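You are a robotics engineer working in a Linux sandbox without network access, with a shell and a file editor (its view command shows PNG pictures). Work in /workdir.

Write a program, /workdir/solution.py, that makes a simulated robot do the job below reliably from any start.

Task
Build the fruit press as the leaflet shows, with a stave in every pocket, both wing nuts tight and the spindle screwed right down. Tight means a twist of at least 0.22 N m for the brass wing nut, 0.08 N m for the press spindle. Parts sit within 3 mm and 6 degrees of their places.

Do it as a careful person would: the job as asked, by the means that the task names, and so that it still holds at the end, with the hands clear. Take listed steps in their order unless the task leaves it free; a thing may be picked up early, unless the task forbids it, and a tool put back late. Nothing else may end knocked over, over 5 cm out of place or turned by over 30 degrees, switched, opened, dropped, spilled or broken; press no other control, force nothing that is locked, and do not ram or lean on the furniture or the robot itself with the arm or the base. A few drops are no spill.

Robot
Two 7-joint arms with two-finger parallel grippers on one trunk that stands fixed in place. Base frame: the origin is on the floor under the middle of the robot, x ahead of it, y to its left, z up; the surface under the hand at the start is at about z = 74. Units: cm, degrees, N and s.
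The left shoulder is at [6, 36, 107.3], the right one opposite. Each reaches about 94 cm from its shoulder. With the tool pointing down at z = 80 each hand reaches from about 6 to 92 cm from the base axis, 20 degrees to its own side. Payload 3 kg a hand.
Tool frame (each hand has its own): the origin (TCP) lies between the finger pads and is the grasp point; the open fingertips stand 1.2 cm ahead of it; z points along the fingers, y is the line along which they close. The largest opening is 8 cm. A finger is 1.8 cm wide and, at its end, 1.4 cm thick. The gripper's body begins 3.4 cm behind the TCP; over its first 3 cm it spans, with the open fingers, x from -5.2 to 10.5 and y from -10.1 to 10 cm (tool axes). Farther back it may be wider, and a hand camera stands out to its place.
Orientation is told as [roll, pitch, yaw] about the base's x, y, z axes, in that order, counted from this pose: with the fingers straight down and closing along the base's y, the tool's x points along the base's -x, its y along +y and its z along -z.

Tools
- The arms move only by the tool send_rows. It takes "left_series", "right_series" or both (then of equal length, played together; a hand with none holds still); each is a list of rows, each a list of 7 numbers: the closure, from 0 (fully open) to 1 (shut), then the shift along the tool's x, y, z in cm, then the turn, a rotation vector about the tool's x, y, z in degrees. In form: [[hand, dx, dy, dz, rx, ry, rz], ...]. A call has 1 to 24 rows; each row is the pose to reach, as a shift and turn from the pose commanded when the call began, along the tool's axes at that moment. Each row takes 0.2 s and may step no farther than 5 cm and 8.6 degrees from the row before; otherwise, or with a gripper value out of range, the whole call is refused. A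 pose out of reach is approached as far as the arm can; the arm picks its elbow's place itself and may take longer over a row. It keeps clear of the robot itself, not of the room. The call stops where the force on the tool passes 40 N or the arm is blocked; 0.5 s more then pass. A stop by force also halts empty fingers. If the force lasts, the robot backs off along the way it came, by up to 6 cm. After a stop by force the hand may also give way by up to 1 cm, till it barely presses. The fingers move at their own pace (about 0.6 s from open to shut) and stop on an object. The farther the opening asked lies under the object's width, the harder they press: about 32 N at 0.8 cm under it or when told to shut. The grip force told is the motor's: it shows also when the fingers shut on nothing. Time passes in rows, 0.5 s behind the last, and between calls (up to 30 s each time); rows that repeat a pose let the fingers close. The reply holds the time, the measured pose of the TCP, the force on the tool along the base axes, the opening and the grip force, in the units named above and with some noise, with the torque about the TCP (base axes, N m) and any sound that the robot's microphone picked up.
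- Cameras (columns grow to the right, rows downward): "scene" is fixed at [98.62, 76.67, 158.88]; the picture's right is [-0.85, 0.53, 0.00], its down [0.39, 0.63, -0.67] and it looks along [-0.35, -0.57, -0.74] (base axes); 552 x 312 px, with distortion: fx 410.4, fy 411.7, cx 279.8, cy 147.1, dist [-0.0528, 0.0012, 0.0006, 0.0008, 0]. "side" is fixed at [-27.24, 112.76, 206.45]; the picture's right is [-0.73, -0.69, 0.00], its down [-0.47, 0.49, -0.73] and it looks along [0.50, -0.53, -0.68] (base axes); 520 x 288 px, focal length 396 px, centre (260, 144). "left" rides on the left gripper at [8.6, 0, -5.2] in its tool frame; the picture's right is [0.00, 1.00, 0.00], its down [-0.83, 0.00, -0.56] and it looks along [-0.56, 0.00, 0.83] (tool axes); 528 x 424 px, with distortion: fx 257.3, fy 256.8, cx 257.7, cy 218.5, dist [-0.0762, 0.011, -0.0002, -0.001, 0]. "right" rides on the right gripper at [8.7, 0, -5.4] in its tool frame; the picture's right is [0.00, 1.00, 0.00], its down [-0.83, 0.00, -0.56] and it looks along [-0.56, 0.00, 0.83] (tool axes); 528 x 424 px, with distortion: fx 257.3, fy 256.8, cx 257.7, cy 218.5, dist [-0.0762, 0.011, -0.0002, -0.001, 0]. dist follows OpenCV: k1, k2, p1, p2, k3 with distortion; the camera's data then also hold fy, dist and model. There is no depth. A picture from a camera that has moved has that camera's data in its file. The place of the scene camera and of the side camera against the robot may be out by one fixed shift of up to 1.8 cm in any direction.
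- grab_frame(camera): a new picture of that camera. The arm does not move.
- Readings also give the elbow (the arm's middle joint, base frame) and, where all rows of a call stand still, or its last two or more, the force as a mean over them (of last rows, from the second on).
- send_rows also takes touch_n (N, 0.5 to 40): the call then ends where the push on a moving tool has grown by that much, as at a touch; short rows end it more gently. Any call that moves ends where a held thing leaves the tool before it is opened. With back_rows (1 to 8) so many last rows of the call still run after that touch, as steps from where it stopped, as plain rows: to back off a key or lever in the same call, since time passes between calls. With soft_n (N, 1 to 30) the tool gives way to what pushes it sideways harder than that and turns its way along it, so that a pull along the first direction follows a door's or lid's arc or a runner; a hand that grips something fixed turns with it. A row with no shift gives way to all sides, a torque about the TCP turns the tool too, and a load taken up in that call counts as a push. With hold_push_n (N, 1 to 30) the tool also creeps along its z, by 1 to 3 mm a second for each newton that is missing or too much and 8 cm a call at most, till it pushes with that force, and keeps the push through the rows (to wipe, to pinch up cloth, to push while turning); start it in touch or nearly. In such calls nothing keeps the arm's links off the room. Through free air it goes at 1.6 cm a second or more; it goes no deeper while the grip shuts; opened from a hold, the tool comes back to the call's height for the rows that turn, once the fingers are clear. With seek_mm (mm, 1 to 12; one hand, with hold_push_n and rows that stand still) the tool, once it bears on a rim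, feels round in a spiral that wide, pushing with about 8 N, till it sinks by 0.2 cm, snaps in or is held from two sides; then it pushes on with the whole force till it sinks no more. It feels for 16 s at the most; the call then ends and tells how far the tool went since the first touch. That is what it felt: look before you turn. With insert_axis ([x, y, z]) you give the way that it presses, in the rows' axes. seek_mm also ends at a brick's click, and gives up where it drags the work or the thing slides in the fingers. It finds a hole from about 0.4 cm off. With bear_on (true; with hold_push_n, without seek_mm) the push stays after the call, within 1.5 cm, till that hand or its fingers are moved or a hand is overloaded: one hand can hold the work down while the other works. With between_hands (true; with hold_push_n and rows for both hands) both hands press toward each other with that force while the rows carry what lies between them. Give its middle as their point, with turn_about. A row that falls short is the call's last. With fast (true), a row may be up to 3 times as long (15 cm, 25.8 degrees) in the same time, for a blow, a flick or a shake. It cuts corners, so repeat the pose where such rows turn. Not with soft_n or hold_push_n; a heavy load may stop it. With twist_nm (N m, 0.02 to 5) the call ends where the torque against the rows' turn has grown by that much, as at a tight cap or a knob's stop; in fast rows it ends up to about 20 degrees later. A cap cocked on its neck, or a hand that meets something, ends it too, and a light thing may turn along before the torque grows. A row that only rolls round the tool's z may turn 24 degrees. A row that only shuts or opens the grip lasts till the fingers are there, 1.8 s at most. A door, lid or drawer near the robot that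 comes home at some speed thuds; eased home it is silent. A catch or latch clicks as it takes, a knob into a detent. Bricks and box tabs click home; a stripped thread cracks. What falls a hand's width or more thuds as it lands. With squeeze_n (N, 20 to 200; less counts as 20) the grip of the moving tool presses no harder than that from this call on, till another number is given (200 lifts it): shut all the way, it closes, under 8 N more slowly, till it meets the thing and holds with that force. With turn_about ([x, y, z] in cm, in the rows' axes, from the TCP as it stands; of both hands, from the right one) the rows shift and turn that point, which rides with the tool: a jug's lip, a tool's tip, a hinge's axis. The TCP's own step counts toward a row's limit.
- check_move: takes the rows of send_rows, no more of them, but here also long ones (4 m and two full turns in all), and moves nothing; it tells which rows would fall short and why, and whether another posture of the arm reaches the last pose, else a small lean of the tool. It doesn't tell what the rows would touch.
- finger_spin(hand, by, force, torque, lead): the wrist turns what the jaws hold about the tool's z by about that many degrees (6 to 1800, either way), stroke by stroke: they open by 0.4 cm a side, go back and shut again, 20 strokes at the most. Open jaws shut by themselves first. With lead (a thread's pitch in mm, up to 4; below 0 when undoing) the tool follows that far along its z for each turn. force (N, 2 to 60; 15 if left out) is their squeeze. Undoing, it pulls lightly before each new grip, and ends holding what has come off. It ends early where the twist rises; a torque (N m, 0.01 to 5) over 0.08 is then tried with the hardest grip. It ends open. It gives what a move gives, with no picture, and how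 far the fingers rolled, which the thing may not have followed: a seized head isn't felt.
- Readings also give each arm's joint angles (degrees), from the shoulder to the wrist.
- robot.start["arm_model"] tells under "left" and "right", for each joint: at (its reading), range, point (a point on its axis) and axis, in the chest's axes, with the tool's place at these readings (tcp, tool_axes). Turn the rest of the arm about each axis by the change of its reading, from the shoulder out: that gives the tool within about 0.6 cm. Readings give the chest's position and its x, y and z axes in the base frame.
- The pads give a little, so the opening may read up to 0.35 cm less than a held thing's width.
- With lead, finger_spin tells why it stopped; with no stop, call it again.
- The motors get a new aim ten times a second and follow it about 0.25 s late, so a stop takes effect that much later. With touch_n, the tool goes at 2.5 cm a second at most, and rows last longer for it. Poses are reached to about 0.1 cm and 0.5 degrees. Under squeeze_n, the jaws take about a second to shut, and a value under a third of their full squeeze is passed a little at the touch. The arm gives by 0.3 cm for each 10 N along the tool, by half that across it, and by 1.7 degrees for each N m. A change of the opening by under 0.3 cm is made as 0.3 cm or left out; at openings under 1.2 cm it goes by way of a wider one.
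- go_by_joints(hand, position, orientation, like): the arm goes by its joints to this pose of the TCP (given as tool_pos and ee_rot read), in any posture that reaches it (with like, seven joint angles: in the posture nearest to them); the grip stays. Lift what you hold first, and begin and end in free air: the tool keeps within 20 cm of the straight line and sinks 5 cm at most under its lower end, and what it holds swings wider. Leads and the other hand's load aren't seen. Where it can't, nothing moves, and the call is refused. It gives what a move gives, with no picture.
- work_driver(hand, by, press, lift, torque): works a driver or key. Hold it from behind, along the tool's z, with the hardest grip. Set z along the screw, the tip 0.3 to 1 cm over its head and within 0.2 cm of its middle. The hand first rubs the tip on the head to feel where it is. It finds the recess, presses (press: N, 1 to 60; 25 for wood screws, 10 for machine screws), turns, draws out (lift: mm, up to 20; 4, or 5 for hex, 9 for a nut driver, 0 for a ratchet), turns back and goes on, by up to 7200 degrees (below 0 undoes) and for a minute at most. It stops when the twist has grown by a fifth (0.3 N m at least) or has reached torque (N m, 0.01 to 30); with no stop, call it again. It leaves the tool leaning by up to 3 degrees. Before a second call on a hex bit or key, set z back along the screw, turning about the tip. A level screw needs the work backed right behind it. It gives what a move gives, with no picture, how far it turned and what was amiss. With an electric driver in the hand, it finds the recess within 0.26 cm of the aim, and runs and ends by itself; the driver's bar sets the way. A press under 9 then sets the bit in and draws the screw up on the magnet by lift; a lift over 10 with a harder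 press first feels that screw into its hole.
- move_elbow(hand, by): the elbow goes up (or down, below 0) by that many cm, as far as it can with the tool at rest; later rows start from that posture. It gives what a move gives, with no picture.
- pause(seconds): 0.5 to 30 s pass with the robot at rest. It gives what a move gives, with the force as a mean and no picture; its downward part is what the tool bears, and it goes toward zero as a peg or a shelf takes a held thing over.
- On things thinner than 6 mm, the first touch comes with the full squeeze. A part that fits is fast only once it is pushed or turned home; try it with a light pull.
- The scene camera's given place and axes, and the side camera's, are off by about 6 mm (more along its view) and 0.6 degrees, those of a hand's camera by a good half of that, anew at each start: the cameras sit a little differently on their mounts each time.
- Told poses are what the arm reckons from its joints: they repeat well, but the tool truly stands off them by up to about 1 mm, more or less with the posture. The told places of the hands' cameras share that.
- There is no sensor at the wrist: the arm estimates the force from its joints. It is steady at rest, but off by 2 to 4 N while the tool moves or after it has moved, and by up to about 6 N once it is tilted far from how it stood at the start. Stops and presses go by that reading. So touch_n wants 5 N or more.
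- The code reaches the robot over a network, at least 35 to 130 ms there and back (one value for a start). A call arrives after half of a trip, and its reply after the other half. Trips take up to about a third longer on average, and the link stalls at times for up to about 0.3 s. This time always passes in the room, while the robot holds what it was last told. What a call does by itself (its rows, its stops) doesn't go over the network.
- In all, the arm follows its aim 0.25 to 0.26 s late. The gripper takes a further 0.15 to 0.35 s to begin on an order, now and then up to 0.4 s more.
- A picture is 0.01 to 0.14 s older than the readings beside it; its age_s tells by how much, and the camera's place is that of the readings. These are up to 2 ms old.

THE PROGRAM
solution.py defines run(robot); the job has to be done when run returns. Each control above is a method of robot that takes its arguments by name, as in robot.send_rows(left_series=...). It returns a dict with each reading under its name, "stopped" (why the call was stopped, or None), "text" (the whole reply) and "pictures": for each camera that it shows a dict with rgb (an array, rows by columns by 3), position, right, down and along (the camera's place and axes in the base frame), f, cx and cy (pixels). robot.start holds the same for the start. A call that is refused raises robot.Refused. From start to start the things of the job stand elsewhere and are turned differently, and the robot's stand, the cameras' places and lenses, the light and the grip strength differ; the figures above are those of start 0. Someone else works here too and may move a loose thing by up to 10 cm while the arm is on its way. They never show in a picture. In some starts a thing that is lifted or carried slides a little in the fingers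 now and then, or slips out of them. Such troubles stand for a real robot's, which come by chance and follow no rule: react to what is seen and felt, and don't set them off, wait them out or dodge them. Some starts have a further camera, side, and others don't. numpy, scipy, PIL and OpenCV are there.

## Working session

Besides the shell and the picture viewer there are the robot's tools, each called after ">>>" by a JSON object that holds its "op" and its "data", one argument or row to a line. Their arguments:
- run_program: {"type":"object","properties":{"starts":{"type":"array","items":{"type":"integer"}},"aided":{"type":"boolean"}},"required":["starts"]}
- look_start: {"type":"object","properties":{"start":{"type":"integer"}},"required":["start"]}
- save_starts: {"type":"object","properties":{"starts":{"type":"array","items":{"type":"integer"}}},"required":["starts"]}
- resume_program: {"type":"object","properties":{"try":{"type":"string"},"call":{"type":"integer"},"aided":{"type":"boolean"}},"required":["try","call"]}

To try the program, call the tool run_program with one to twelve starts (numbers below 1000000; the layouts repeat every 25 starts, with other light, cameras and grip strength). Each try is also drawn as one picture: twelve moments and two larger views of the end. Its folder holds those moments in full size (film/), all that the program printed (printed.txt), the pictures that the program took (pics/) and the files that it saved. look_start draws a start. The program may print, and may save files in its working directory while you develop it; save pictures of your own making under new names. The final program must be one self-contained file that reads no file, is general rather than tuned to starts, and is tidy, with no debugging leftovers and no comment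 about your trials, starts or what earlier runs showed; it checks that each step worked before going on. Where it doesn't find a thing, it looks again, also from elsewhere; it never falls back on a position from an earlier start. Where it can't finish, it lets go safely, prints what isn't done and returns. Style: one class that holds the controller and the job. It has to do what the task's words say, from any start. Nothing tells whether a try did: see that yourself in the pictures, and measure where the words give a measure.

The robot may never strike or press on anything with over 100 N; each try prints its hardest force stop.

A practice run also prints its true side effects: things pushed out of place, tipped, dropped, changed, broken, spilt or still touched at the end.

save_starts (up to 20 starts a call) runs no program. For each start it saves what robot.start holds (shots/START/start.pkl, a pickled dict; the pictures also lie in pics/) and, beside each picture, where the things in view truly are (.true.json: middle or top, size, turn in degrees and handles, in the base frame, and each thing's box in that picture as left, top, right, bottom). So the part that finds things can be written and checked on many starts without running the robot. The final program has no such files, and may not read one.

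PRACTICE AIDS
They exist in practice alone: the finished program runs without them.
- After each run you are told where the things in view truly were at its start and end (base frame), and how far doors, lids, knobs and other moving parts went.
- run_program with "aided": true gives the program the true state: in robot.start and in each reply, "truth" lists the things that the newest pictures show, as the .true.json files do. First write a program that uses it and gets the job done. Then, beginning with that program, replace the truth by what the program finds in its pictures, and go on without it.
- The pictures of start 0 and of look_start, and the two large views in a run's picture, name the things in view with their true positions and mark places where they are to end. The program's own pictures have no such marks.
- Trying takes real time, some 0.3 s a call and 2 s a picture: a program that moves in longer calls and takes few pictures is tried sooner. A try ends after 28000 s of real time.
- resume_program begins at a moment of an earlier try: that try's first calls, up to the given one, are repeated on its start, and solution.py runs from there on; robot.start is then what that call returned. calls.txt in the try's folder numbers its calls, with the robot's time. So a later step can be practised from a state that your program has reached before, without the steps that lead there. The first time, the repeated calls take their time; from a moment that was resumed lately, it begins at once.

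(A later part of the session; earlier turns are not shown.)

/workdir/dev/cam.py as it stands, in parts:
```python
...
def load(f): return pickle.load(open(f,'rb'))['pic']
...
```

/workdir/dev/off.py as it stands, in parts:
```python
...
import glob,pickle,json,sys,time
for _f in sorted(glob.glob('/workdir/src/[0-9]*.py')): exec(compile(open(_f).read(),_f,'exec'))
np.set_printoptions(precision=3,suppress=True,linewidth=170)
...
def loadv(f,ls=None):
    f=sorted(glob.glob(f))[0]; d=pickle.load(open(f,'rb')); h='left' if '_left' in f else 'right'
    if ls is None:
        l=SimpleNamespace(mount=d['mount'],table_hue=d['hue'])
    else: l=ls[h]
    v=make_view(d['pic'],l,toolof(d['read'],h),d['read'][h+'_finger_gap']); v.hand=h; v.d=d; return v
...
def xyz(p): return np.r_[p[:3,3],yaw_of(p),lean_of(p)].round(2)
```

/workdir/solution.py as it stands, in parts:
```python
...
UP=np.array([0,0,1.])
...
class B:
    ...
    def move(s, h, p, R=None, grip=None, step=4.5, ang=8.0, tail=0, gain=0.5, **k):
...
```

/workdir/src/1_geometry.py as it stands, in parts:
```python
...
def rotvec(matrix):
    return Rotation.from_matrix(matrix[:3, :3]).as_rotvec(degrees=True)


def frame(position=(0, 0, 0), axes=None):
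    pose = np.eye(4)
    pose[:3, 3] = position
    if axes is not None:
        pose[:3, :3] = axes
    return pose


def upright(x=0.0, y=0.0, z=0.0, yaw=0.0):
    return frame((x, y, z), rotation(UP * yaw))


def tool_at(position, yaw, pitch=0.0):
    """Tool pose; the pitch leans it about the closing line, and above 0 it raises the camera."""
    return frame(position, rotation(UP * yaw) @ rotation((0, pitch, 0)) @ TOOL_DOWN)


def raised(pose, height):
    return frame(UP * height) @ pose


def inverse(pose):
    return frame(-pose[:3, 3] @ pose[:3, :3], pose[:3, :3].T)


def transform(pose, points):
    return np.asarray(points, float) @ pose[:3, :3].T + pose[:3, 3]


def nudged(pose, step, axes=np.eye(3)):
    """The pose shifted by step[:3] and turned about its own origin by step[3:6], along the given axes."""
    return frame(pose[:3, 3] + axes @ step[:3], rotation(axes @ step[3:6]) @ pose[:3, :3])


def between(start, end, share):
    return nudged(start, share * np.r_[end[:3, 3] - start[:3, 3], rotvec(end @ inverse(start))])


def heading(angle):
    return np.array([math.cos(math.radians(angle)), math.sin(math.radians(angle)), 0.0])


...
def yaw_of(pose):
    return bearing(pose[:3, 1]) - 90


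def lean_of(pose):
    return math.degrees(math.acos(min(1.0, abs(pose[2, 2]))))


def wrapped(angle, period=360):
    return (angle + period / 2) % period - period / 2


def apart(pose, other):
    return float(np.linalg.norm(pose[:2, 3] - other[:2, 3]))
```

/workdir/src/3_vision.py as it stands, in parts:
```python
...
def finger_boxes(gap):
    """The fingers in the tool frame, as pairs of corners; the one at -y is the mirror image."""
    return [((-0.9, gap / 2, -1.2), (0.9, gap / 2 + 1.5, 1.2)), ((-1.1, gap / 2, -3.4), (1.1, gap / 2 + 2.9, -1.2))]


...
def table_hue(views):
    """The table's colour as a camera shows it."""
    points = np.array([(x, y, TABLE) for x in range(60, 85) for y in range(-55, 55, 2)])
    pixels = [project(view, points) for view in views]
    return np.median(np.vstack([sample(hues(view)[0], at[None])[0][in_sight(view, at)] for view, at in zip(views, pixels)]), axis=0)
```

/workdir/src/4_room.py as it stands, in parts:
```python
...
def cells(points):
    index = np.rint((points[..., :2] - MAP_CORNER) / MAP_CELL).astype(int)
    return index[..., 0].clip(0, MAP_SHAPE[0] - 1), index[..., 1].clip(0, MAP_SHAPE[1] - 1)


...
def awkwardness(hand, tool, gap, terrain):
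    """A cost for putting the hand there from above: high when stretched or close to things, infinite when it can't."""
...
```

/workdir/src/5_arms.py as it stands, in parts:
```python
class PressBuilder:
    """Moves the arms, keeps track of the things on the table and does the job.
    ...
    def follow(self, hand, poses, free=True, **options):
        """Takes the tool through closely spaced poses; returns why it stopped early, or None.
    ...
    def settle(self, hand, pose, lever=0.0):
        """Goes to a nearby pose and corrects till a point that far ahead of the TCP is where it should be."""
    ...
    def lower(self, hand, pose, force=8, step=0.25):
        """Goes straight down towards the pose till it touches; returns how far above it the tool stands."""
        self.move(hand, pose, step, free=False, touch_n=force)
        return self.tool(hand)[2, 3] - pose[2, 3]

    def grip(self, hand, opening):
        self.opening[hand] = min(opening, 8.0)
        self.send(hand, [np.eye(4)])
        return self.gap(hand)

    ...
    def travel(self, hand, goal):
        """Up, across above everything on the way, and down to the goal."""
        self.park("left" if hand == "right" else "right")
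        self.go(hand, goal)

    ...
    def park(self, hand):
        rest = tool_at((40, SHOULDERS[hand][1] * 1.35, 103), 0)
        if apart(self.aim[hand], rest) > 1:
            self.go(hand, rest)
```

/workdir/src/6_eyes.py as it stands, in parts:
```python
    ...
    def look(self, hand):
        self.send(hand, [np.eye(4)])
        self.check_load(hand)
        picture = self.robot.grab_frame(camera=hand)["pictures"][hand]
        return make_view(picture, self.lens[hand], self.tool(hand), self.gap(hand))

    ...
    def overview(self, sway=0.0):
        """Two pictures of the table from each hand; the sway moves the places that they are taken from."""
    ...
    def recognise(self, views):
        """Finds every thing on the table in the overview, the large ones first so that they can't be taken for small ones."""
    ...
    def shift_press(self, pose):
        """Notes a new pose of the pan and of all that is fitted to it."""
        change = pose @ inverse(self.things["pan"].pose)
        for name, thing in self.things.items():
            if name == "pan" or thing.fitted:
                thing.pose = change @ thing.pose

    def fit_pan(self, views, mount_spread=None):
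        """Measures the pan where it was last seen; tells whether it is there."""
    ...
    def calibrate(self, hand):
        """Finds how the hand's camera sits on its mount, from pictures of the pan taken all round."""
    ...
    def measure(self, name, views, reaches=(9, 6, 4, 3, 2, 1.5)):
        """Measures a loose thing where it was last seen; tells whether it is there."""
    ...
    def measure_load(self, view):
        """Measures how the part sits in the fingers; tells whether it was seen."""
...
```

```bash
cd /workdir; cat >> src/4_room.py <<'E'

def grasps_of(kind):
    """The ways to hold a part: the tool's pose in its frame, the width held, the opening to come with, and a cost."""
    def leaning(position, yaws, pitches, width, opening, cost=0.0):
        return [SimpleNamespace(tool=tool_at(position, yaw, pitch), width=width, opening=opening, cost=cost + abs(pitch) / 15)
                for yaw in yaws for pitch in pitches]
    around, both = range(0, 360, 15), (0, 180)
    if kind == "pan":
        return leaning((0, 0, PAN_RIM + 0.05), range(45, 360, 90), (0, 10, 20, 30, -10, -20), 3.2, 3.2)
    if kind == "drain":
        return leaning((0, 0, 2.1), around, (0, 12, 22, 30, 36, -12), 3.56, 5.6)
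    if kind == "plate":
        return leaning((0, 0, 4.9), around, (0, 12, 22, 32, 42, 48, -12), 2.4, 4.8)
    if kind == "hoop":
        return [grasp for x in (7.55, -7.55) for grasp in leaning((x, 0, 1.6), both, (0,), 1.95, 3.8)]
    if kind == "beam":
        return leaning((0, 0, 1.7), both, (0, 12, 22, 32, 42, -12), 3.2, 5.4)
    if kind == "stave":
        return leaning((0, 0, STAVE - 0.3), both, (0,), 0.9, 2.8)
    if kind == "nut":
        return leaning((0, 0, 1.5), both, (0,), 1.5, 3.2) + leaning((0, 0, 1.9), both, (0,), 1.5, 2.6, 1.0)
    raise KeyError(kind)

E
cat > src/7_handling.py <<'E'
    # ------------------------------------------------------------ handling

    def plan(self, name, goals, grasps=None, pose=None):
        """The easiest way to take a thing from its pose to one of the goals, or None."""
        thing, terrain = self.things[name], self.terrain(name)
        pose = thing.pose if pose is None else pose
        picks = [(grasp.cost + awkwardness(hand, pose @ grasp.tool, grasp.opening, terrain), hand, grasp)
                 for hand in SHOULDERS for grasp in grasps or grasps_of(thing.kind)]
        best = SimpleNamespace(cost=math.inf)
        for cost, hand, grasp in sorted(picks, key=lambda pick: pick[0]):
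            if cost >= best.cost:
                break
            for goal in goals:
                total = cost + awkwardness(hand, goal @ grasp.tool, grasp.width + 0.7, terrain)
                if total < best.cost:
                    best = SimpleNamespace(cost=total, hand=hand, grasp=grasp, goal=goal)
        return best if best.cost < math.inf else None

    def take(self, name, plan):
        """Looks at the thing from just above its grasp, then grips it."""
        thing, hand, grasp = self.things[name], plan.hand, plan.grasp
        self.opening[hand] = 8.0
        self.travel(hand, raised(thing.pose @ grasp.tool, 6.5))
        if not self.measure(name, [self.look(hand)]):
            thing.pose = None
            raise RuntimeError(f"the {name} is not where it was seen")
        tool = thing.pose @ grasp.tool
        self.opening[hand] = grasp.opening
        self.settle(hand, raised(tool, 3))
        if self.lower(hand, tool, 10, 0.5) > 0.3:
            self.move(hand, raised(tool, 7))
            raise RuntimeError(f"the hand met something above the {name}")
        self.settle(hand, tool)
        if abs(self.grip(hand, 0) - grasp.width + 0.1) > 0.35:
            self.grip(hand, grasp.opening)
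            self.move(hand, raised(tool, 7))
            thing.pose = None
            raise RuntimeError(f"the fingers missed the {name}")
        hold = inverse(self.tool(hand)) @ thing.pose
        hold[1, 3] = inverse(grasp.tool)[1, 3]
        self.load = SimpleNamespace(name=name, hand=hand, hold=hold, gap=self.gap(hand))
        self.move(hand, raised(tool, 2.5), 0.8)

    def let_go(self, rise=4.0):
        """Opens the fingers a little and takes the hand straight up."""
        load, self.load = self.load, None
        self.things[load.name].pose = self.tool(load.hand) @ load.hold
        self.grip(load.hand, load.gap + 0.8)
        self.move(load.hand, raised(self.aim[load.hand], rise), 1.5)

    def free_spots(self, name, hand):
        """Places on the table with room for a thing, the handiest first."""
        thing, terrain = self.things[name], self.terrain(name)
        radius = np.hypot(*SOLIDS[thing.kind][:, :2].T).max()
        spots = np.array([(x, y) for x in np.arange(self.front + radius + 2, 90, 2.0) for y in range(-52, 53, 2)])
        room = terrain.distance[cells(spots)] - radius
        stretch = np.linalg.norm(spots - SHOULDERS[hand][:2], axis=1)
        cost = np.maximum(9 - room, 0) * 4 + np.maximum(stretch - 70, 0) * 4 + np.linalg.norm(spots - thing.pose[:2, 3], axis=1)
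        order = np.argsort(cost)
        return spots[order][(room[order] > 1.5) & (stretch[order] < 78)]

    def set_down(self, goal):
        """Puts the load on the table."""
        hand = self.load.hand
        self.travel(hand, raised(goal @ inverse(self.load.hold), 2.0))
        self.lower(hand, raised(goal @ inverse(self.load.hold), -0.8), 6)
        name = self.load.name
        self.let_go()
        self.things[name].pose = goal

    def fetch(self, name, goals):
        """Takes a thing so that it can be brought to one of the goals, and returns that goal.

        Where no such hold can be had, it first moves the thing to a better place.
        """
        plan = self.plan(name, goals)
        if plan is None:
            self.bring_near(name, goals)
            plan = self.plan(name, goals)
        if plan is None:
            raise RuntimeError(f"the {name} can't be reached")
        self.take(name, plan)
        return plan.goal

    def bring_near(self, name, goals):
        thing = self.things[name]
        hand = min(SHOULDERS, key=lambda side: np.linalg.norm(thing.pose[:3, 3] - SHOULDERS[side]))
        for x, y in self.free_spots(name, hand)[:60:4]:
            for turn in (0, 45, -45, 90):
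                spot = upright(x, y, TABLE, yaw_of(thing.pose) + turn)
                plan = self.plan(name, [spot])
                if plan and self.plan(name, goals, pose=spot):
                    self.take(name, plan)
                    return self.set_down(spot)
        raise RuntimeError(f"the {name} can't be reached")

    def present(self, seat, height, aside=(0, 0, 0)):
        """Brings the load above its seat in the pan's frame, and measures both the load and the pan from there."""
        hand = self.load.hand
        self.travel(hand, raised(self.things["pan"].pose @ frame(aside) @ seat @ inverse(self.load.hold), height))
        view = self.look(hand)
        if not self.measure_load(view):
            raise RuntimeError(f"the {self.load.name} is not seen in the fingers")
        if not self.fit_pan([view]):
            raise RuntimeError("the pan is not where it was seen")

    def insert(self, goal, depth, step=0.1, force=8, short=0.0):
        """Lowers the load into a close fit of that depth; where it lands on the rim, it tries again a little aside."""
        hand, tool = self.load.hand, goal @ inverse(self.load.hold)
        lever = float(transform(self.load.hold, UP * 0)[2])
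        ring = [(0, 0), (0, 0), (1, 0), (-1, 0), (0, 1), (0, -1), (1, 1), (-1, -1), (1, -1), (-1, 1), (2, 0), (-2, 0), (0, 2), (0, -2)]
        for a, b in ring:
            tried = nudged(tool, np.r_[a * step, b * step, 0, 0, 0, 0], goal[:3, :3])
            self.settle(hand, raised(tried, depth + 0.35), lever)
            if self.lower(hand, raised(tried, short - 0.15), force) < 0.5:
                return
        raise RuntimeError(f"the {self.load.name} does not go in")

E
cat > src/8_job.py <<'E'
    # ------------------------------------------------------------ the job

    def workplace(self):
        """The easiest slide of the pan to where the left hand reaches every pocket and the right hand both posts."""
        pan, others = self.things["pan"].pose, self.terrain("pan")
        outline = SOLIDS["pan"][SOLIDS["pan"][:, 2] == 0][::6]

        def room(pose):
            return others.distance[cells(transform(pose, outline))].min()

        def cost(pose):
            posts = transform(pose, [(POST, 0, 0), (-POST, 0, 0)])
            right = np.linalg.norm((posts - SHOULDERS["right"])[:, :2], axis=1).max()
            left = np.linalg.norm((pose[:3, 3] - SHOULDERS["left"])[:2]) + POCKET_RADIUS
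            edge = transform(pose, outline)[:, 0].min() - self.front
            if max(right, left) > 78.5 or edge < 0.5:
                return math.inf
            return (0.4 * max(0, right - 73) ** 2 + 0.4 * max(0, left - 73) ** 2 + 0.5 * max(0, 6 - room(pose)) ** 2 + max(0, 3 - edge) ** 2
                    + 0.25 * apart(pose, pan) + abs(wrapped(yaw_of(pose) - yaw_of(pan))) / 20)

        poses = [nudged(pan, np.r_[dx, dy, 0, 0, 0, turn]) for dx in range(-26, 5, 2) for dy in range(-16, 13, 2) for turn in range(-90, 91, 15)]
        costs = np.array([cost(pose) for pose in poses])
        if cost(pan) < costs.min() + 2:
            return None
        with_pan = self.terrain()
        for k in np.argsort(costs)[:min(300, np.isfinite(costs).sum())]:
            way = [between(pan, poses[k], share) for share in np.linspace(0, 1, 16)]
            if min(room(pose) for pose in way) < min(1.5, room(pan) - 0.2):
                continue
            holds = [(grasp.cost + awkwardness(hand, pan @ grasp.tool, grasp.opening, with_pan)
                      + max(awkwardness(hand, pose @ grasp.tool, grasp.opening, others) for pose in way[::3]), hand, grasp)
                     for hand in SHOULDERS for grasp in grasps_of("pan")]
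            effort, hand, grasp = min(holds, key=lambda hold: hold[0])
            if effort < math.inf:
                return SimpleNamespace(hand=hand, grasp=grasp, goal=poses[k])
        raise RuntimeError("there is no place for the pan that both hands reach")

    def place_pan(self):
        """Slides the pan with the fingers spread in its well, taking most of its weight off the table."""
        plan = self.workplace()
        if plan is None:
            return
        hand, grasp, pan = plan.hand, plan.grasp, self.things["pan"]
        self.opening[hand] = 8.0
        self.travel(hand, raised(pan.pose @ grasp.tool, 13))
        if not self.fit_pan([self.look(hand)], (0.3, 0.3, 0.7, 0.3, 0.3, 0.3)):
            raise RuntimeError("the pan is not where it was seen")
        self.opening[hand] = grasp.opening
        self.settle(hand, raised(pan.pose @ grasp.tool, 3))
        if self.lower(hand, pan.pose @ grasp.tool, 10, 0.5) > 0.3:
            raise RuntimeError("the hand met something above the pan")
        self.grip(hand, 8.0)
        self.move(hand, raised(self.aim[hand], 0.6), 0.3, free=False)
        steps = math.ceil(max(apart(pan.pose, plan.goal) / 0.8, abs(wrapped(yaw_of(plan.goal) - yaw_of(pan.pose))) / 3))
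        hold = inverse(pan.pose) @ self.aim[hand]
        self.follow(hand, [between(pan.pose, plan.goal, k / steps) @ hold for k in range(1, steps + 1)], free=False)
        self.move(hand, raised(self.aim[hand], -0.6), 0.3, free=False)
        moved = self.tool(hand) @ inverse(grasp.tool)
        self.shift_press(upright(*moved[:2, 3], TABLE, yaw_of(moved)))
        self.grip(hand, grasp.opening)
        self.move(hand, raised(self.aim[hand], 5))

    def seats(self, height, yaws):
        return [self.things["pan"].pose @ upright(z=height, yaw=yaw) for yaw in yaws]

    def fit_part(self, name, goals, height, depth, aside=(0, 0, 0), **options):
        """Fetches a part, lowers it into one of the goals and lets go."""
        seat = inverse(self.things["pan"].pose) @ self.fetch(name, goals)
        self.present(seat, height, aside)
        self.insert(self.things["pan"].pose @ seat, depth, **options)
        self.let_go()
        self.things[name].pose, self.things[name].fitted = self.things["pan"].pose @ seat, True

    def fit_drain(self):
        self.fit_part("drain", self.seats(PAN_FLOOR, range(0, 360, 15)), 5.0, PAN_RIM - PAN_FLOOR)

    def fit_stave(self, name, pocket):
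        seat = self.things["pan"].pose @ POCKETS[pocket]
        self.fit_part(name, [seat, seat @ upright(yaw=180)], 14.0, PAN_RIM - PAN_FLOOR, 3 * heading(15 + 30 * pocket))

E
cat > dev/trace.py <<'E'

# ======== dev only: tracing
import pickle as _pk, time as _time, traceback as _tb
np.set_printoptions(precision=2,suppress=True,linewidth=170)
def _x(p): return None if p is None else np.r_[p[:3,3],yaw_of(p),lean_of(p)].round(2)
_N=[0]; _C=[0]
class _Rob:
    def __init__(s,r): s._r=r; s.start=r.start; s.Refused=r.Refused; s.pic=None; s.truth=None
    def __getattr__(s,n):
        f=getattr(s._r,n)
        def g(**k):
            o=f(**k); _C[0]+=1
            if n=='grab_frame': s.pic=o['pictures'][k['camera']]; s.truth=o.get('truth')
            ex=[x for x in o['text'].split('\n') if not x.startswith(('left_','right_','clock','chest','left joints','right joints','stops so far'))]
            if n not in('grab_frame','check_move') and ex and not('touch_n' in k and len(ex)==1 and 'grown' in ex[0]): print('      !!',_C[0],n,[e[:260] for e in ex])
            return o
        return g
def _wrap(name,fmt):
    f=getattr(PressBuilder,name,None)
    if f is None: return
    def g(s,*a,**k):
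        r=f(s,*a,**k); print(fmt(s,r,*a,**k)); return r
    setattr(PressBuilder,name,g)
_look=PressBuilder.look
def _lk(s,hand):
    v=_look(s,hand); _N[0]+=1
    _pk.dump({'pic':s.robot.pic,'read':{k:x for k,x in s.reading.items() if k!='pictures'},'truth':s.robot.truth,'mount':s.lens[hand].mount,'hue':s.lens[hand].table_hue,'things':s.things,'load':s.load,'front':s.front},open(f'v{_N[0]:03d}_{hand}.pkl','wb'))
    return v
PressBuilder.look=_lk
_fit=fit
def fit(*a,**k):
    r=_fit(*a,**k); print(f'     v{_N[0]} fit share {r[1]:.2f} moved',r[0][:3,3]-a[2][:3,3],rotvec(r[0]@inverse(a[2])),'' if r[2] is None else r[2]); return r
def _st(s,h): l=s.reading; return f"c{_C[0]} t{l['clock']} {h[0]} {_x(s.tool(h))} F{l.get(h+'_mean force',l[h+'_contact_force'])} M{l[h+'_torque']} gap {l[h+'_finger_gap']}"
_wrap('lower',lambda s,r,h,p,*a,**k:f"    lower left {r:.2f} err {s.tool(h)[:2,3]-p[:2,3]} {rotvec(s.tool(h)@inverse(p))} "+_st(s,h)+(' stop' if s.reading['stopped'] else ''))
_wrap('take',lambda s,r,n,p:f"  took {n} cost {p.cost:.1f} at {_x(s.things[n].pose)} "+_st(s,p.hand))
_wrap('measure_load',lambda s,r,v:f"    hold {s.load.hold[:3,3]} {rotvec(s.load.hold@frame(axes=TOOL_DOWN))}")
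_wrap('fit_pan',lambda s,r,*a:f"    pan {r} {_x(s.things['pan'].pose)}")
def _save(b,tag): _pk.dump({k:v for k,v in b.__dict__.items() if k not in('robot','reading')},open(f'state_{tag}.pkl','wb')); print('== STATE',tag,'after call',_C[0])
def _truth(b):
    for t in b.robot.grab_frame(camera='scene').get('truth') or []: print('   T',t['name'],t['centre'],t['yaw'],t['tilt'],t['foot_top_z'])
E
cat > dev/x1.py <<'E'
def run(robot):
    b=PressBuilder(_Rob(robot)); views=b.overview(); b.recognise(views)
    for n,t in b.things.items():
        if t.kind!='stave': print(n,_x(t.pose))
    b.place_pan(); print(_x(b.things['pan'].pose)); 
    b.calibrate('right'); b.calibrate('left'); pan=b.things['pan'].pose; b.recognise(views); b.things['pan'].pose=pan; _save(b,'cal')
    b.fit_drain(); _save(b,'drain')
    for k in range(12): b.fit_stave(f'stave {k+1}',(k+6)%12)
    _save(b,'staves'); b.park('left'); _truth(b)
E
cat > mk.sh <<'E'
#!/bin/bash
# mk.sh [experiment]: builds solution.py; with an experiment file adds tracing
cd /workdir; if [ -z "$1" ]; then cat src/[0-9]*.py > solution.py; else cat src/[0-9]*.py dev/trace.py "$@" > solution.py; fi; python3 -m py_compile solution.py && wc -l solution.py
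E
chmod +x mk.sh; ./mk.sh dev/x1.py
cat > tmp/p1.py <<'E'
exec(open('dev/off.py').read())
for i in map(int,sys.argv[1:]):
    b=PressBuilder(SimpleNamespace(start=pickle.load(open(f'shots/{i}/start.pkl','rb'))))
    vs=[loadv(f,b.lens) for f in sorted(glob.glob(f'runs/00[67]_start{i}/v*.pkl'))]
    for h in b.lens: b.lens[h].table_hue=table_hue([v for v in vs if v.hand==h])
    b.recognise(vs); t=time.time(); pan=b.things['pan'].pose
    try: p=b.workplace()
    except RuntimeError as e: print(i,e); continue
    o=f'{i:2d} {xyz(pan)[[0,1,3]]} '
    if p: o+=f'{p.hand[0]} pitch {lean_of(p.grasp.tool):.0f} d {(p.goal-pan)[:2,3]} turn {wrapped(yaw_of(p.goal)-yaw_of(pan)):.0f} '; pan=b.things['pan'].pose=p.goal
    o+=f"R {max(np.linalg.norm((transform(pan,(s*11,0,0))-SHOULDERS['right'])[:2]) for s in (1,-1)):.0f} L {np.linalg.norm((pan[:3,3]-SHOULDERS['left'])[:2])+5.25:.0f} |"
    def show(n,goals):
        p=b.plan(n,goals)
        b.things[n].pose=goals[0]
        return f' {n[:5]} '+(f'{p.hand[0]}{lean_of(p.grasp.tool):.0f}:{p.cost:.1f}' if p else 'NONE')
    o+=show('drain',b.seats(3,range(0,360,15)))
    bad=[k for k in range(12) if 'NONE' in show(f'stave {k+1}',[pan@POCKETS[(k+6)%12],pan@POCKETS[(k+6)%12]@upright(yaw=180)])]; o+=f' bad{bad}' if bad else ''
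    o+=show('hoop',b.seats(10.7,(90,270)))+show('plate',b.seats(5.6,range(0,360,15)))+show('beam',b.seats(13.2,(0,180)))
    for n,s in (('first nut',1),('second nut',-1)): o+=show(n,[pan@upright(s*11,0,15.3,y) for y in range(0,360,30)])
    print(o,round(time.time()-t,1),flush=True)
E
(python3 tmp/p1.py 1 2 3 4 5 6 7 8 9 10 11 12 > tmp/o1 2>&1 & python3 tmp/p1.py 13 14 15 16 17 18 19 20 21 22 23 24 > tmp/o2 2>&1; wait); cat tmp/o1 tmp/o2
```

```text
1095 solution.py
Traceback (most recent call last):
  File "/workdir/tmp/p1.py", line 1, in <module>
    exec(open('dev/off.py').read())
    ~~~~^^^^^^^^^^^^^^^^^^^^^^^^^^^
  File "<string>", line 3, in <module>
  File "/workdir/src/6_eyes.py", line 3
    def known(self, *without):
IndentationError: unexpected indent
Traceback (most recent call last):
  File "/workdir/tmp/p1.py", line 1, in <module>
    exec(open('dev/off.py').read())
    ~~~~^^^^^^^^^^^^^^^^^^^^^^^^^^^
  File "<string>", line 3, in <module>
  File "/workdir/src/6_eyes.py", line 3
    def known(self, *without):
IndentationError: unexpected indent
```

```bash
cd /workdir; python3 - <<'E'
s=open('dev/off.py').read()
s=s.replace("for _f in sorted(glob.glob('/workdir/src/[0-9]*.py')): exec(compile(open(_f).read(),_f,'exec'))","""import os
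_src=''.join(open(_f).read() for _f in sorted(glob.glob('/workdir/src/[0-9]*.py'))); _fn=f'/workdir/tmp/all.py'; open(_fn,'w').write(_src); exec(compile(_src,_fn,'exec'))""")
open('dev/off.py','w').write(s)
E
export OMP_NUM_THREADS=1; (python3 tmp/p1.py 1 2 3 4 5 6 7 8 9 10 11 12 > tmp/o1 2>&1 & python3 tmp/p1.py 13 14 15 16 17 18 19 20 21 22 23 24 > tmp/o2 2>&1; wait); cat tmp/o1 tmp/o2
```

```text
 1 [75.  14.5 -8. ] l pitch 0 d [-12.   0.] turn -45 R 78 L 66 | drain l0:2.0 hoop NONE plate NONE beam r0:0.1 first r0:4.2 secon l0:2.6 1.9
 2 [ 72.25  14.   -76.  ] l pitch 0 d [-12.  -4.] turn 15 R 74 L 65 | drain l0:1.8 hoop r0:1.5 plate NONE beam r0:0.1 first r0:1.5 secon r0:4.2 1.5
 3 [ 59.   -0.5 -96. ] R 71 L 70 | drain l0:1.8 hoop r0:1.6 plate NONE beam r0:0.1 first r0:1.5 secon NONE 1.8
 4 [72.5   0.75 84.  ] l pitch 0 d [-8.  2.] turn 30 R 73 L 73 | drain l0:1.7 hoop r0:1.6 plate NONE beam r0:0.0 first NONE secon r0:1.5 1.7
 5 [51.25 11.5  12.  ] R 75 L 57 | drain l0:1.8 hoop r0:1.6 plate NONE beam r0:0.3 first r0:1.5 secon r0:2.9 1.9
 6 [72.75  1.75  8.  ] l pitch 0 d [-8.  4.] turn -60 R 73 L 71 | drain NONE hoop r0:2.7 plate NONE beam r0:0.7 first r0:1.5 secon r0:1.5 1.0
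 7 [  66.5    12.75 -184.  ] l pitch 0 d [-6. -2.] turn -45 R 73 L 65 | drain l0:1.8 hoop r0:1.6 plate NONE beam r0:0.1 first r0:1.5 secon r0:2.1 1.9
 8 [  79.     14.25 -188.  ] l pitch 0 d [-14.  -4.] turn -45 R 76 L 70 | drain l0:2.1 hoop r0:1.7 plate NONE beam r32:3.2 first r0:1.5 secon r0:4.2 1.5
 9 [  62.75    0.   -216.  ] R 72 L 72 | drain l0:1.8 hoop r0:1.7 plate NONE beam r0:0.1 first r0:3.7 secon r0:1.5 1.8
10 [81.    1.25 72.  ] r pitch 20 d [-16.   2.] turn 45 R 73 L 73 | drain l0:2.3 hoop r0:1.6 plate NONE beam r0:0.0 first NONE secon r0:1.5 1.3
11 [  79.5    13.25 -180.  ] l pitch 0 d [-12.  -6.] turn -60 R 77 L 73 | drain l30:5.5 hoop NONE plate NONE beam r0:0.1 first r0:1.8 secon r0:1.5 0.9
12 [ 70.5   15.75 -88.  ] l pitch 0 d [-6. -4.] turn 30 R 78 L 69 | drain l22:4.0 hoop r0:2.0 plate NONE beam r12:1.2 first NONE secon r0:1.9 1.0
13 [  63.75    3.75 -112.  ] l pitch 0 d [-4. -2.] turn 15 R 74 L 69 | drain NONE hoop r0:1.8 plate NONE beam r0:0.1 first r0:1.5 secon r0:3.8 0.9
14 there is no place for the pan that both hands reach
15 [  67.5   10.  -200. ] l pitch 0 d [-4. -4.] turn -30 R 73 L 70 | drain l0:1.7 hoop r0:1.6 plate NONE beam r0:0.1 first r0:1.5 secon r0:1.5 1.7
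16 [ 62.5  -4.5 -60. ] R 66 L 75 | drain l30:5.8 hoop r0:1.6 plate NONE beam r0:0.0 first r0:1.6 secon r0:1.5 1.2
17 [73.5 11.5 -8. ] l pitch 0 d [-8. -2.] turn -45 R 76 L 70 | drain l0:2.2 hoop r0:2.7 plate NONE beam r0:0.1 first r0:1.5 secon r0:4.1 1.8
18 [  66.   -4. -112.] l pitch 0 d [-4.  0.] turn 0 R 73 L 74 | drain l12:2.9 hoop r0:2.6 plate NONE beam r22:2.3 first r0:1.5 secon r0:3.9 1.3
19 [  76.75    9.75 -180.  ] l pitch 0 d [-12.  -6.] turn -45 R 74 L 72 | drain l0:1.8 hoop r0:2.0 plate NONE beam r0:0.1 first r0:1.5 secon r0:1.6 2.0
20 [  67.25    7.5  -116.  ] l pitch 0 d [-2. -2.] turn 60 R 73 L 72 | drain NONE hoop r0:1.7 plate NONE beam r0:0.0 first r0:1.5 secon r0:1.5 1.0
21 [76.75 -5.25 52.  ] r pitch 0 d [-14.   2.] turn 30 R 73 L 74 | drain l0:2.0 hoop r0:1.7 plate NONE beam r22:2.4 first r0:1.4 secon r0:3.6 1.3
22 [  64.5   18.5 -176. ] l pitch 0 d [-6. -4.] turn -60 R 76 L 62 | drain l12:2.8 hoop r0:1.6 plate NONE beam r0:0.1 first r0:1.5 secon r0:1.4 1.7
23 [ 69.25   3.   -64.  ] r pitch 0 d [-2.  0.] turn 0 R 75 L 75 | drain r0:1.8 hoop r0:1.6 plate NONE beam r0:0.0 first r0:1.5 secon r0:1.6 2.0
24 [ 76.25   5.   -60.  ] l pitch 0 d [-12.   0.] turn 0 R 73 L 71 | drain l0:2.0 hoop r0:1.6 plate NONE beam r0:0.1 first r0:1.5 secon r0:1.4 1.5
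```

```bash
cd /workdir; python3 - <<'E'
s=open('src/3_vision.py').read()
s=s.replace('''    return [((-0.9, gap / 2, -1.2), (0.9, gap / 2 + 1.5, 1.2)), ((-1.1, gap / 2, -3.4), (1.1, gap / 2 + 2.9, -1.2))]''','''    return [((-0.9, gap / 2, back), (0.9, gap / 2 + thickness, ahead))
            for back, ahead, thickness in ((-0.8, 1.2, 1.5), (-2.1, -0.8, 2.2), (-3.4, -2.1, 2.9))]''')
open('src/3_vision.py','w').write(s)
E
./mk.sh dev/x1.py
```

```text
1096 solution.py
```

>>> {"op": "run_program", "data": {
  "starts": [0],
  "aided": true
}}

```text
start 0: the program crashed; ended at 162 s after 129 calls; force stops 1, the hardest at 40 N; side effects: press drain is still touched; press pan is still touched; picture: runs/010_start0/film.png
truly, at the start (base frame, cm): press pan middle [67.7, 14.7, 81.7], turned -173.0 degrees; drain plate middle [89.2, 35.8, 75.3], turned 173.0 degrees; beech stave middle [49.4, 49.0, 79.0], turned -86.0 degrees; beech stave middle [49.7, 43.6, 79.0], turned -86.0 degrees; beech stave middle [50.1, 38.2, 79.0], turned -86.0 degrees; beech stave middle [50.5, 32.8, 79.0], turned -86.0 degrees; beech stave middle [54.4, 49.3, 79.0], turned -86.0 degrees; beech stave middle [54.7, 43.9, 79.0], turned -86.0 degrees; beech stave middle [55.1, 38.6, 79.0], turned -86.0 degrees; beech stave middle [55.5, 33.2, 79.0], turned -86.0 degrees; beech stave middle [59.3, 49.7, 79.0], turned -86.0 degrees; beech stave middle [59.7, 44.3, 79.0], turned -86.0 degrees; beech stave middle [60.1, 38.9, 79.0], turned -86.0 degrees; beech stave middle [60.5, 33.5, 79.0], turned -86.0 degrees; red hoop middle [72.5, -11.6, 74.8], turned -95.0 degrees; pressure plate middle [71.2, 47.6, 76.7], turned -87.0 degrees
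truly, at the end (base frame, cm): press pan middle [58.5, 9.3, 81.7], turned 161.0 degrees; drain plate middle [58.2, 8.2, 79.7], turned -57.0 degrees; beech stave middle [49.4, 49.0, 79.0], turned -86.0 degrees; beech stave middle [49.7, 43.6, 79.0], turned -86.0 degrees; beech stave middle [50.1, 38.2, 79.0], turned -86.0 degrees; beech stave middle [50.5, 32.8, 79.0], turned -86.0 degrees; beech stave middle [54.4, 49.3, 79.0], turned -86.0 degrees; beech stave middle [54.7, 43.9, 79.0], turned -86.0 degrees; beech stave middle [55.1, 38.6, 79.0], turned -86.0 degrees; beech stave middle [55.5, 33.2, 79.0], turned -86.0 degrees; beech stave middle [59.3, 49.7, 79.0], turned -86.0 degrees; beech stave middle [59.7, 44.3, 79.0], turned -86.0 degrees; beech stave middle [60.1, 38.9, 79.0], turned -86.0 degrees; beech stave middle [60.5, 33.5, 79.0], turned -86.0 degrees; red hoop middle [72.5, -11.6, 74.8], turned -95.0 degrees; pressure plate middle [71.2, 47.6, 76.7], turned -87.0 degrees
e, as far along as the tool got"]
    lower left 1.88 err [-0.05 -0.07] [-0.33 -0.7   0.18] c116 t149.4 l [ 57.96   7.79  80.76 -47.05  30.5 ] F[-2.1, 0.4, -1.5] M[-0.05, 0.15, -0.15] gap 3.56 stop
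      !! 120 send_rows ["stopped in row 4 (left hand): the force on the tool changed by as much as was asked; the commanded pose now lies on the row's line, as far along as the tool got"]
    lower left 1.64 err [-0.03  0.01] [0.16 0.23 0.08] c120 t153.1 l [ 57.85   8.16  80.52 -47.15  31.5 ] F[-0.6, -1.7, -1.8] M[0.15, 0.08, -0.15] gap 3.56 stop
      !! 122 send_rows ["stopped in row 3 (left hand): the force on the tool changed by as much as was asked; the commanded pose now lies on the row's line, as far along as the tool got"]
    lower left 1.83 err [-0.06  0.02] [-0.44 -1.04  0.18] c122 t155.1 l [ 58.09   7.87  80.71 -47.05  30.2 ] F[0.2, -0.9, 0.7] M[0.05, 0.17, -0.14] gap 3.56 stop
      !! 124 send_rows ["stopped in row 4 (left hand): the force on the tool changed by as much as was asked; the commanded pose now lies on the row's line, as far along as the tool got"]
    lower left 1.67 err [ 0.01 -0.04] [-0.57 -0.45  0.28] c124 t157.3 l [ 57.88   7.82  80.55 -46.95  30.5 ] F[0.1, -2.9, -1.8] M[0.19, 0.15, 0.01] gap 3.56 stop
      !! 129 send_rows ["stopped in row 5 (left hand): the force on the tool changed by as much as was asked; the commanded pose now lies on the row's line, as far along as the tool got"]
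    lower left 1.48 err [ 0.02 -0.07] [-0.48 -0.84  0.28] c129 t161.9 l [ 58.18   8.07  80.36 -46.95  30.3 ] F[0.9, -3.8, -4.4] M[0.32, 0.24, 0.03] gap 3.56 stop
Traceback (most recent call last):
  File "solution.py", line 1094, in run
    b.fit_drain(); _save(b,'drain')
    ~~~~~~~~~~~^^
  File "solution.py", line 1042, in fit_drain
    self.fit_part("drain", self.seats(PAN_FLOOR, range(0, 360, 15)), 5.0, PAN_RIM - PAN_FLOOR)
    ~~~~~~~~~~~~~^^^^^^^^^^^^^^^^^^^^^^^^^^^^^^^^^^^^^^^^^^^^^^^^^^^^^^^^^^^^^^^^^^^^^^^^^^^^^
  File "solution.py", line 1037, in fit_part
    self.insert(self.things["pan"].pose @ seat, depth, **options)
    ~~~~~~~~~~~^^^^^^^^^^^^^^^^^^^^^^^^^^^^^^^^^^^^^^^^^^^^^^^^^^
  File "solution.py", line 966, in insert
    raise RuntimeError(f"the {self.load.name} does not go in")
RuntimeError: the drain does not go in
```

```bash
cd /workdir; head -70 runs/010_start0/printed.txt | cut -c1-220
```

```text
pan [68.  13.5 74.   8.   0. ]
leaflet [87.75  6.75 74.    0.    0.  ]
beam [ 83.5  -39.25  74.     4.     0.  ]
hoop [  72.5  -11.5   74.  -187.5    0. ]
rack [  55.5   41.    74.  -268.     0. ]
plate [71.5 47.5 74.   0.   0. ]
block [ 55.25 -10.75  74.     0.     0.  ]
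drain [89.   35.75 74.    0.    0.  ]
first nut [  57.25  -18.25   74.   -255.      0.  ]
second nut [49.75 52.5  74.   90.    0.  ]
spindle [  53.57  -74.78   75.15 -195.     90.  ]
     v5 fit share 1.00 moved [ 0.23 -0.3   0.  ] [ 0.    0.   -1.05] [ 0.01  0.05 -0.7  -0.14 -0.04 -0.04]
     v5 fit share 1.00 moved [0.07 0.03 0.  ] [ 0.    0.   -0.24] [-0.01  0.09 -0.77 -0.22  0.14  0.1 ]
    pan True [68.3  13.23 74.    6.7   0.  ]
    lower left -0.02 err [-0.02 -0.05] [ 0.24 -0.19  0.1 ] c20 t25.7 l [ 68.28  13.18  78.63 -38.2    0.3 ] F[-0.1, 0.2, 1.2] M[-0.22, 0.01, 0.15] gap 3.2
[ 58.05   7.96  74.   -21.3    0.  ]
     v11 fit share 0.98 moved [-0.07  0.12  0.  ] [0.   0.   4.14] [ 0.07 -0.03  0.11  0.27 -0.13  0.08]
     v11 fit share 1.00 moved [-0.  0.  0.] [ 0.    0.   -0.28] [ 0.06 -0.17  0.03 -0.05 -0.09  0.01]
    pan True [ 57.98   8.08  74.   -17.43   0.  ]
     v17 fit share 1.00 moved [-0.03 -0.04  0.  ] [0.   0.   0.07] [-0.12 -0.32 -0.98 -0.16 -0.07  0.19]
     v17 fit share 1.00 moved [-0.01  0.    0.  ] [0.   0.   0.04] [-0.11 -0.38 -1.06 -0.34 -0.1   0.17]
    pan True [ 57.94   8.05  74.   -17.33   0.  ]
== STATE cal after call 66
     v18 fit share 0.72 moved [-0.12 -0.22 -0.11] [0. 0. 0.] 
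    lower left -0.01 err [-0.01  0.05] [0.  0.  0.1] c72 t106.2 l [  89.12   35.58   75.98 -179.9    30.  ] F[-0.4, 1.0, 0.8] M[0.03, 0.06, 0.02] gap 5.59
  took drain cost 4.2 at [89.13 35.53 73.89  0.    0.  ] c78 t112.1 l [  89.13   35.55   78.52 -179.9    30.  ] F[-0.3, 1.3, 0.7] M[0.0, 0.26, 0.02] gap 3.56
     v19 fit share 0.97 moved [-0.04  0.04  0.08] [-0.88 -0.85  0.01] 
    hold [-1.04  0.    1.74] [  48.42   -0.08 -173.29]
     v19 fit share 1.00 moved [ 0.06 -0.03  0.  ] [0.   0.   0.01] 
    pan True [ 58.     8.01  74.   -17.32   0.  ]
      !! 85 send_rows ["stopped in row 4 (left hand): the force on the tool changed by as much as was asked; the commanded pose now lies on the row's line, as far along as the tool got"]
    lower left 1.82 err [-0.06  0.02] [ 0.16 -0.36 -0.08] c85 t122.8 l [ 57.96   8.02  80.7  -47.31  31.1 ] F[-14.2, 4.2, 9.0] M[-0.63, -2.42, 0.01] gap 3.56 stop
      !! 90 send_rows ['stopped in row 2 (left hand): the force on the tool passed its limit at 40 N (the readings are from after the stop); the commanded pose is now the measured one']
    lower left 1.99 err [ 0.05 -0.08] [-0.31 -0.44 -0.02] c90 t126.7 l [ 58.07   7.92  80.87 -47.25  30.7 ] F[-0.1, -1.7, -4.2] M[0.15, 0.08, 0.02] gap 3.56 stop
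      !! 95 send_rows ["stopped in row 3 (left hand): the force on the tool changed by as much as was asked; the commanded pose now lies on the row's line, as far along as the tool got"]
    lower left 1.71 err [-0.03 -0.03] [-0.28 -0.18 -0.02] c95 t130.9 l [ 57.92   8.04  80.59 -47.25  30.9 ] F[-14.2, 2.7, 9.6] M[-0.61, -2.39, 0.22] gap 3.56 stop
      !! 97 send_rows ["stopped in row 2 (left hand): the force on the tool changed by as much as was asked; the commanded pose now lies on the row's line, as far along as the tool got"]
    lower left 2.05 err [-0.03 -0.08] [-0.16 -0.31 -0.02] c97 t132.7 l [ 58.05   7.85  80.93 -47.25  30.9 ] F[-18.0, 4.2, 22.6] M[-1.27, -4.21, -0.07] gap 3.56 stop
      !! 99 send_rows ["stopped in row 3 (left hand): the force on the tool changed by as much as was asked; the commanded pose now lies on the row's line, as far along as the tool got"]
    lower left 1.80 err [ 0.02 -0.02] [-0.29 -0.9   0.08] c99 t134.5 l [ 57.96   7.91  80.68 -47.15  30.4 ] F[-2.2, -1.3, -2.7] M[0.1, -0.07, 0.04] gap 3.56 stop
      !! 102 send_rows ["stopped in row 3 (left hand): the force on the tool changed by as much as was asked; the commanded pose now lies on the row's line, as far along as the tool got"]
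    lower left 2.02 err [ 0.02 -0.03] [-0.09 -0.82  0.02] c102 t137.2 l [ 58.11   8.04  80.9  -47.21  30.61] F[-1.0, -0.9, -0.1] M[0.1, 0.17, -0.2] gap 3.56 stop
      !! 105 send_rows ["stopped in row 4 (left hand): the force on the tool changed by as much as was asked; the commanded pose now lies on the row's line, as far along as the tool got"]
    lower left 1.60 err [ 0.06 -0.03] [-0.28 -0.77  0.13] c105 t140.2 l [ 57.93   7.98  80.48 -47.1   30.5 ] F[-2.1, -0.4, -1.2] M[-0.03, -0.04, -0.04] gap 3.56 stop
      !! 109 send_rows ["stopped in row 2 (left hand): the force on the tool changed by as much as was asked; the commanded pose now lies on the row's line, as far along as the tool got"]
    lower left 2.07 err [ 0.04 -0.05] [-0.1  -0.37  0.03] c109 t143.5 l [ 58.2    7.94  80.95 -47.2   30.9 ] F[0.1, -2.0, -1.9] M[0.08, 0.23, 0.03] gap 3.56 stop
      !! 111 send_rows ["stopped in row 3 (left hand): the force on the tool changed by as much as was asked; the commanded pose now lies on the row's line, as far along as the tool got"]
    lower left 1.83 err [0.02 0.03] [ 0.02  0.09 -0.02] c111 t145.3 l [ 58.04   8.17  80.71 -47.25  31.3 ] F[-0.9, -1.5, -1.6] M[0.26, 0.14, -0.08] gap 3.56 stop
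      !! 116 send_rows ["stopped in row 3 (left hand): the force on the tool changed by as much as was asked; the commanded pose now lies on the row's line, as far along as the tool got"]
    lower left 1.88 err [-0.05 -0.07] [-0.33 -0.7   0.18] c116 t149.4 l [ 57.96   7.79  80.76 -47.05  30.5 ] F[-2.1, 0.4, -1.5] M[-0.05, 0.15, -0.15] gap 3.56 stop
      !! 120 send_rows ["stopped in row 4 (left hand): the force on the tool changed by as much as was asked; the commanded pose now lies on the row's line, as far along as the tool got"]
    lower left 1.64 err [-0.03  0.01] [0.16 0.23 0.08] c120 t153.1 l [ 57.85   8.16  80.52 -47.15  31.5 ] F[-0.6, -1.7, -1.8] M[0.15, 0.08, -0.15] gap 3.56 stop
      !! 122 send_rows ["stopped in row 3 (left hand): the force on the tool changed by as much as was asked; the commanded pose now lies on the row's line, as far along as the tool got"]
    lower left 1.83 err [-0.06  0.02] [-0.44 -1.04  0.18] c122 t155.1 l [ 58.09   7.87  80.71 -47.05  30.2 ] F[0.2, -0.9, 0.7] M[0.05, 0.17, -0.14] gap 3.56 stop
      !! 124 send_rows ["stopped in row 4 (left hand): the force on the tool changed by as much as was asked; the commanded pose now lies on the row's line, as far along as the tool got"]
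    lower left 1.67 err [ 0.01 -0.04] [-0.57 -0.45  0.28] c124 t157.3 l [ 57.88   7.82  80.55 -46.95  30.5 ] F[0.1, -2.9, -1.8] M[0.19, 0.15, 0.01] gap 3.56 stop
      !! 129 send_rows ["stopped in row 5 (left hand): the force on the tool changed by as much as was asked; the commanded pose now lies on the row's line, as far along as the tool got"]
    lower left 1.48 err [ 0.02 -0.07] [-0.48 -0.84  0.28] c129 t161.9 l [ 58.18   8.07  80.36 -46.95  30.3 ] F[0.9, -3.8, -4.4] M[0.32, 0.24, 0.03] gap 3.56 stop
Traceback (most recent call last):
  File "solution.py", line 1094, in run
    b.fit_drain(); _save(b,'drain')
    ~~~~~~~~~~~^^
  File "solution.py", line 1042, in fit_drain
    self.fit_part("drain", self.seats(PAN_FLOOR, range(0, 360, 15)), 5.0, PAN_RIM - PAN_FLOOR)
    ~~~~~~~~~~~~~^^^^^^^^^^^^^^^^^^^^^^^^^^^^^^^^^^^^^^^^^^^^^^^^^^^^^^^^^^^^^^^^^^^^^^^^^^^^^
  File "solution.py", line 1037, in fit_part
```

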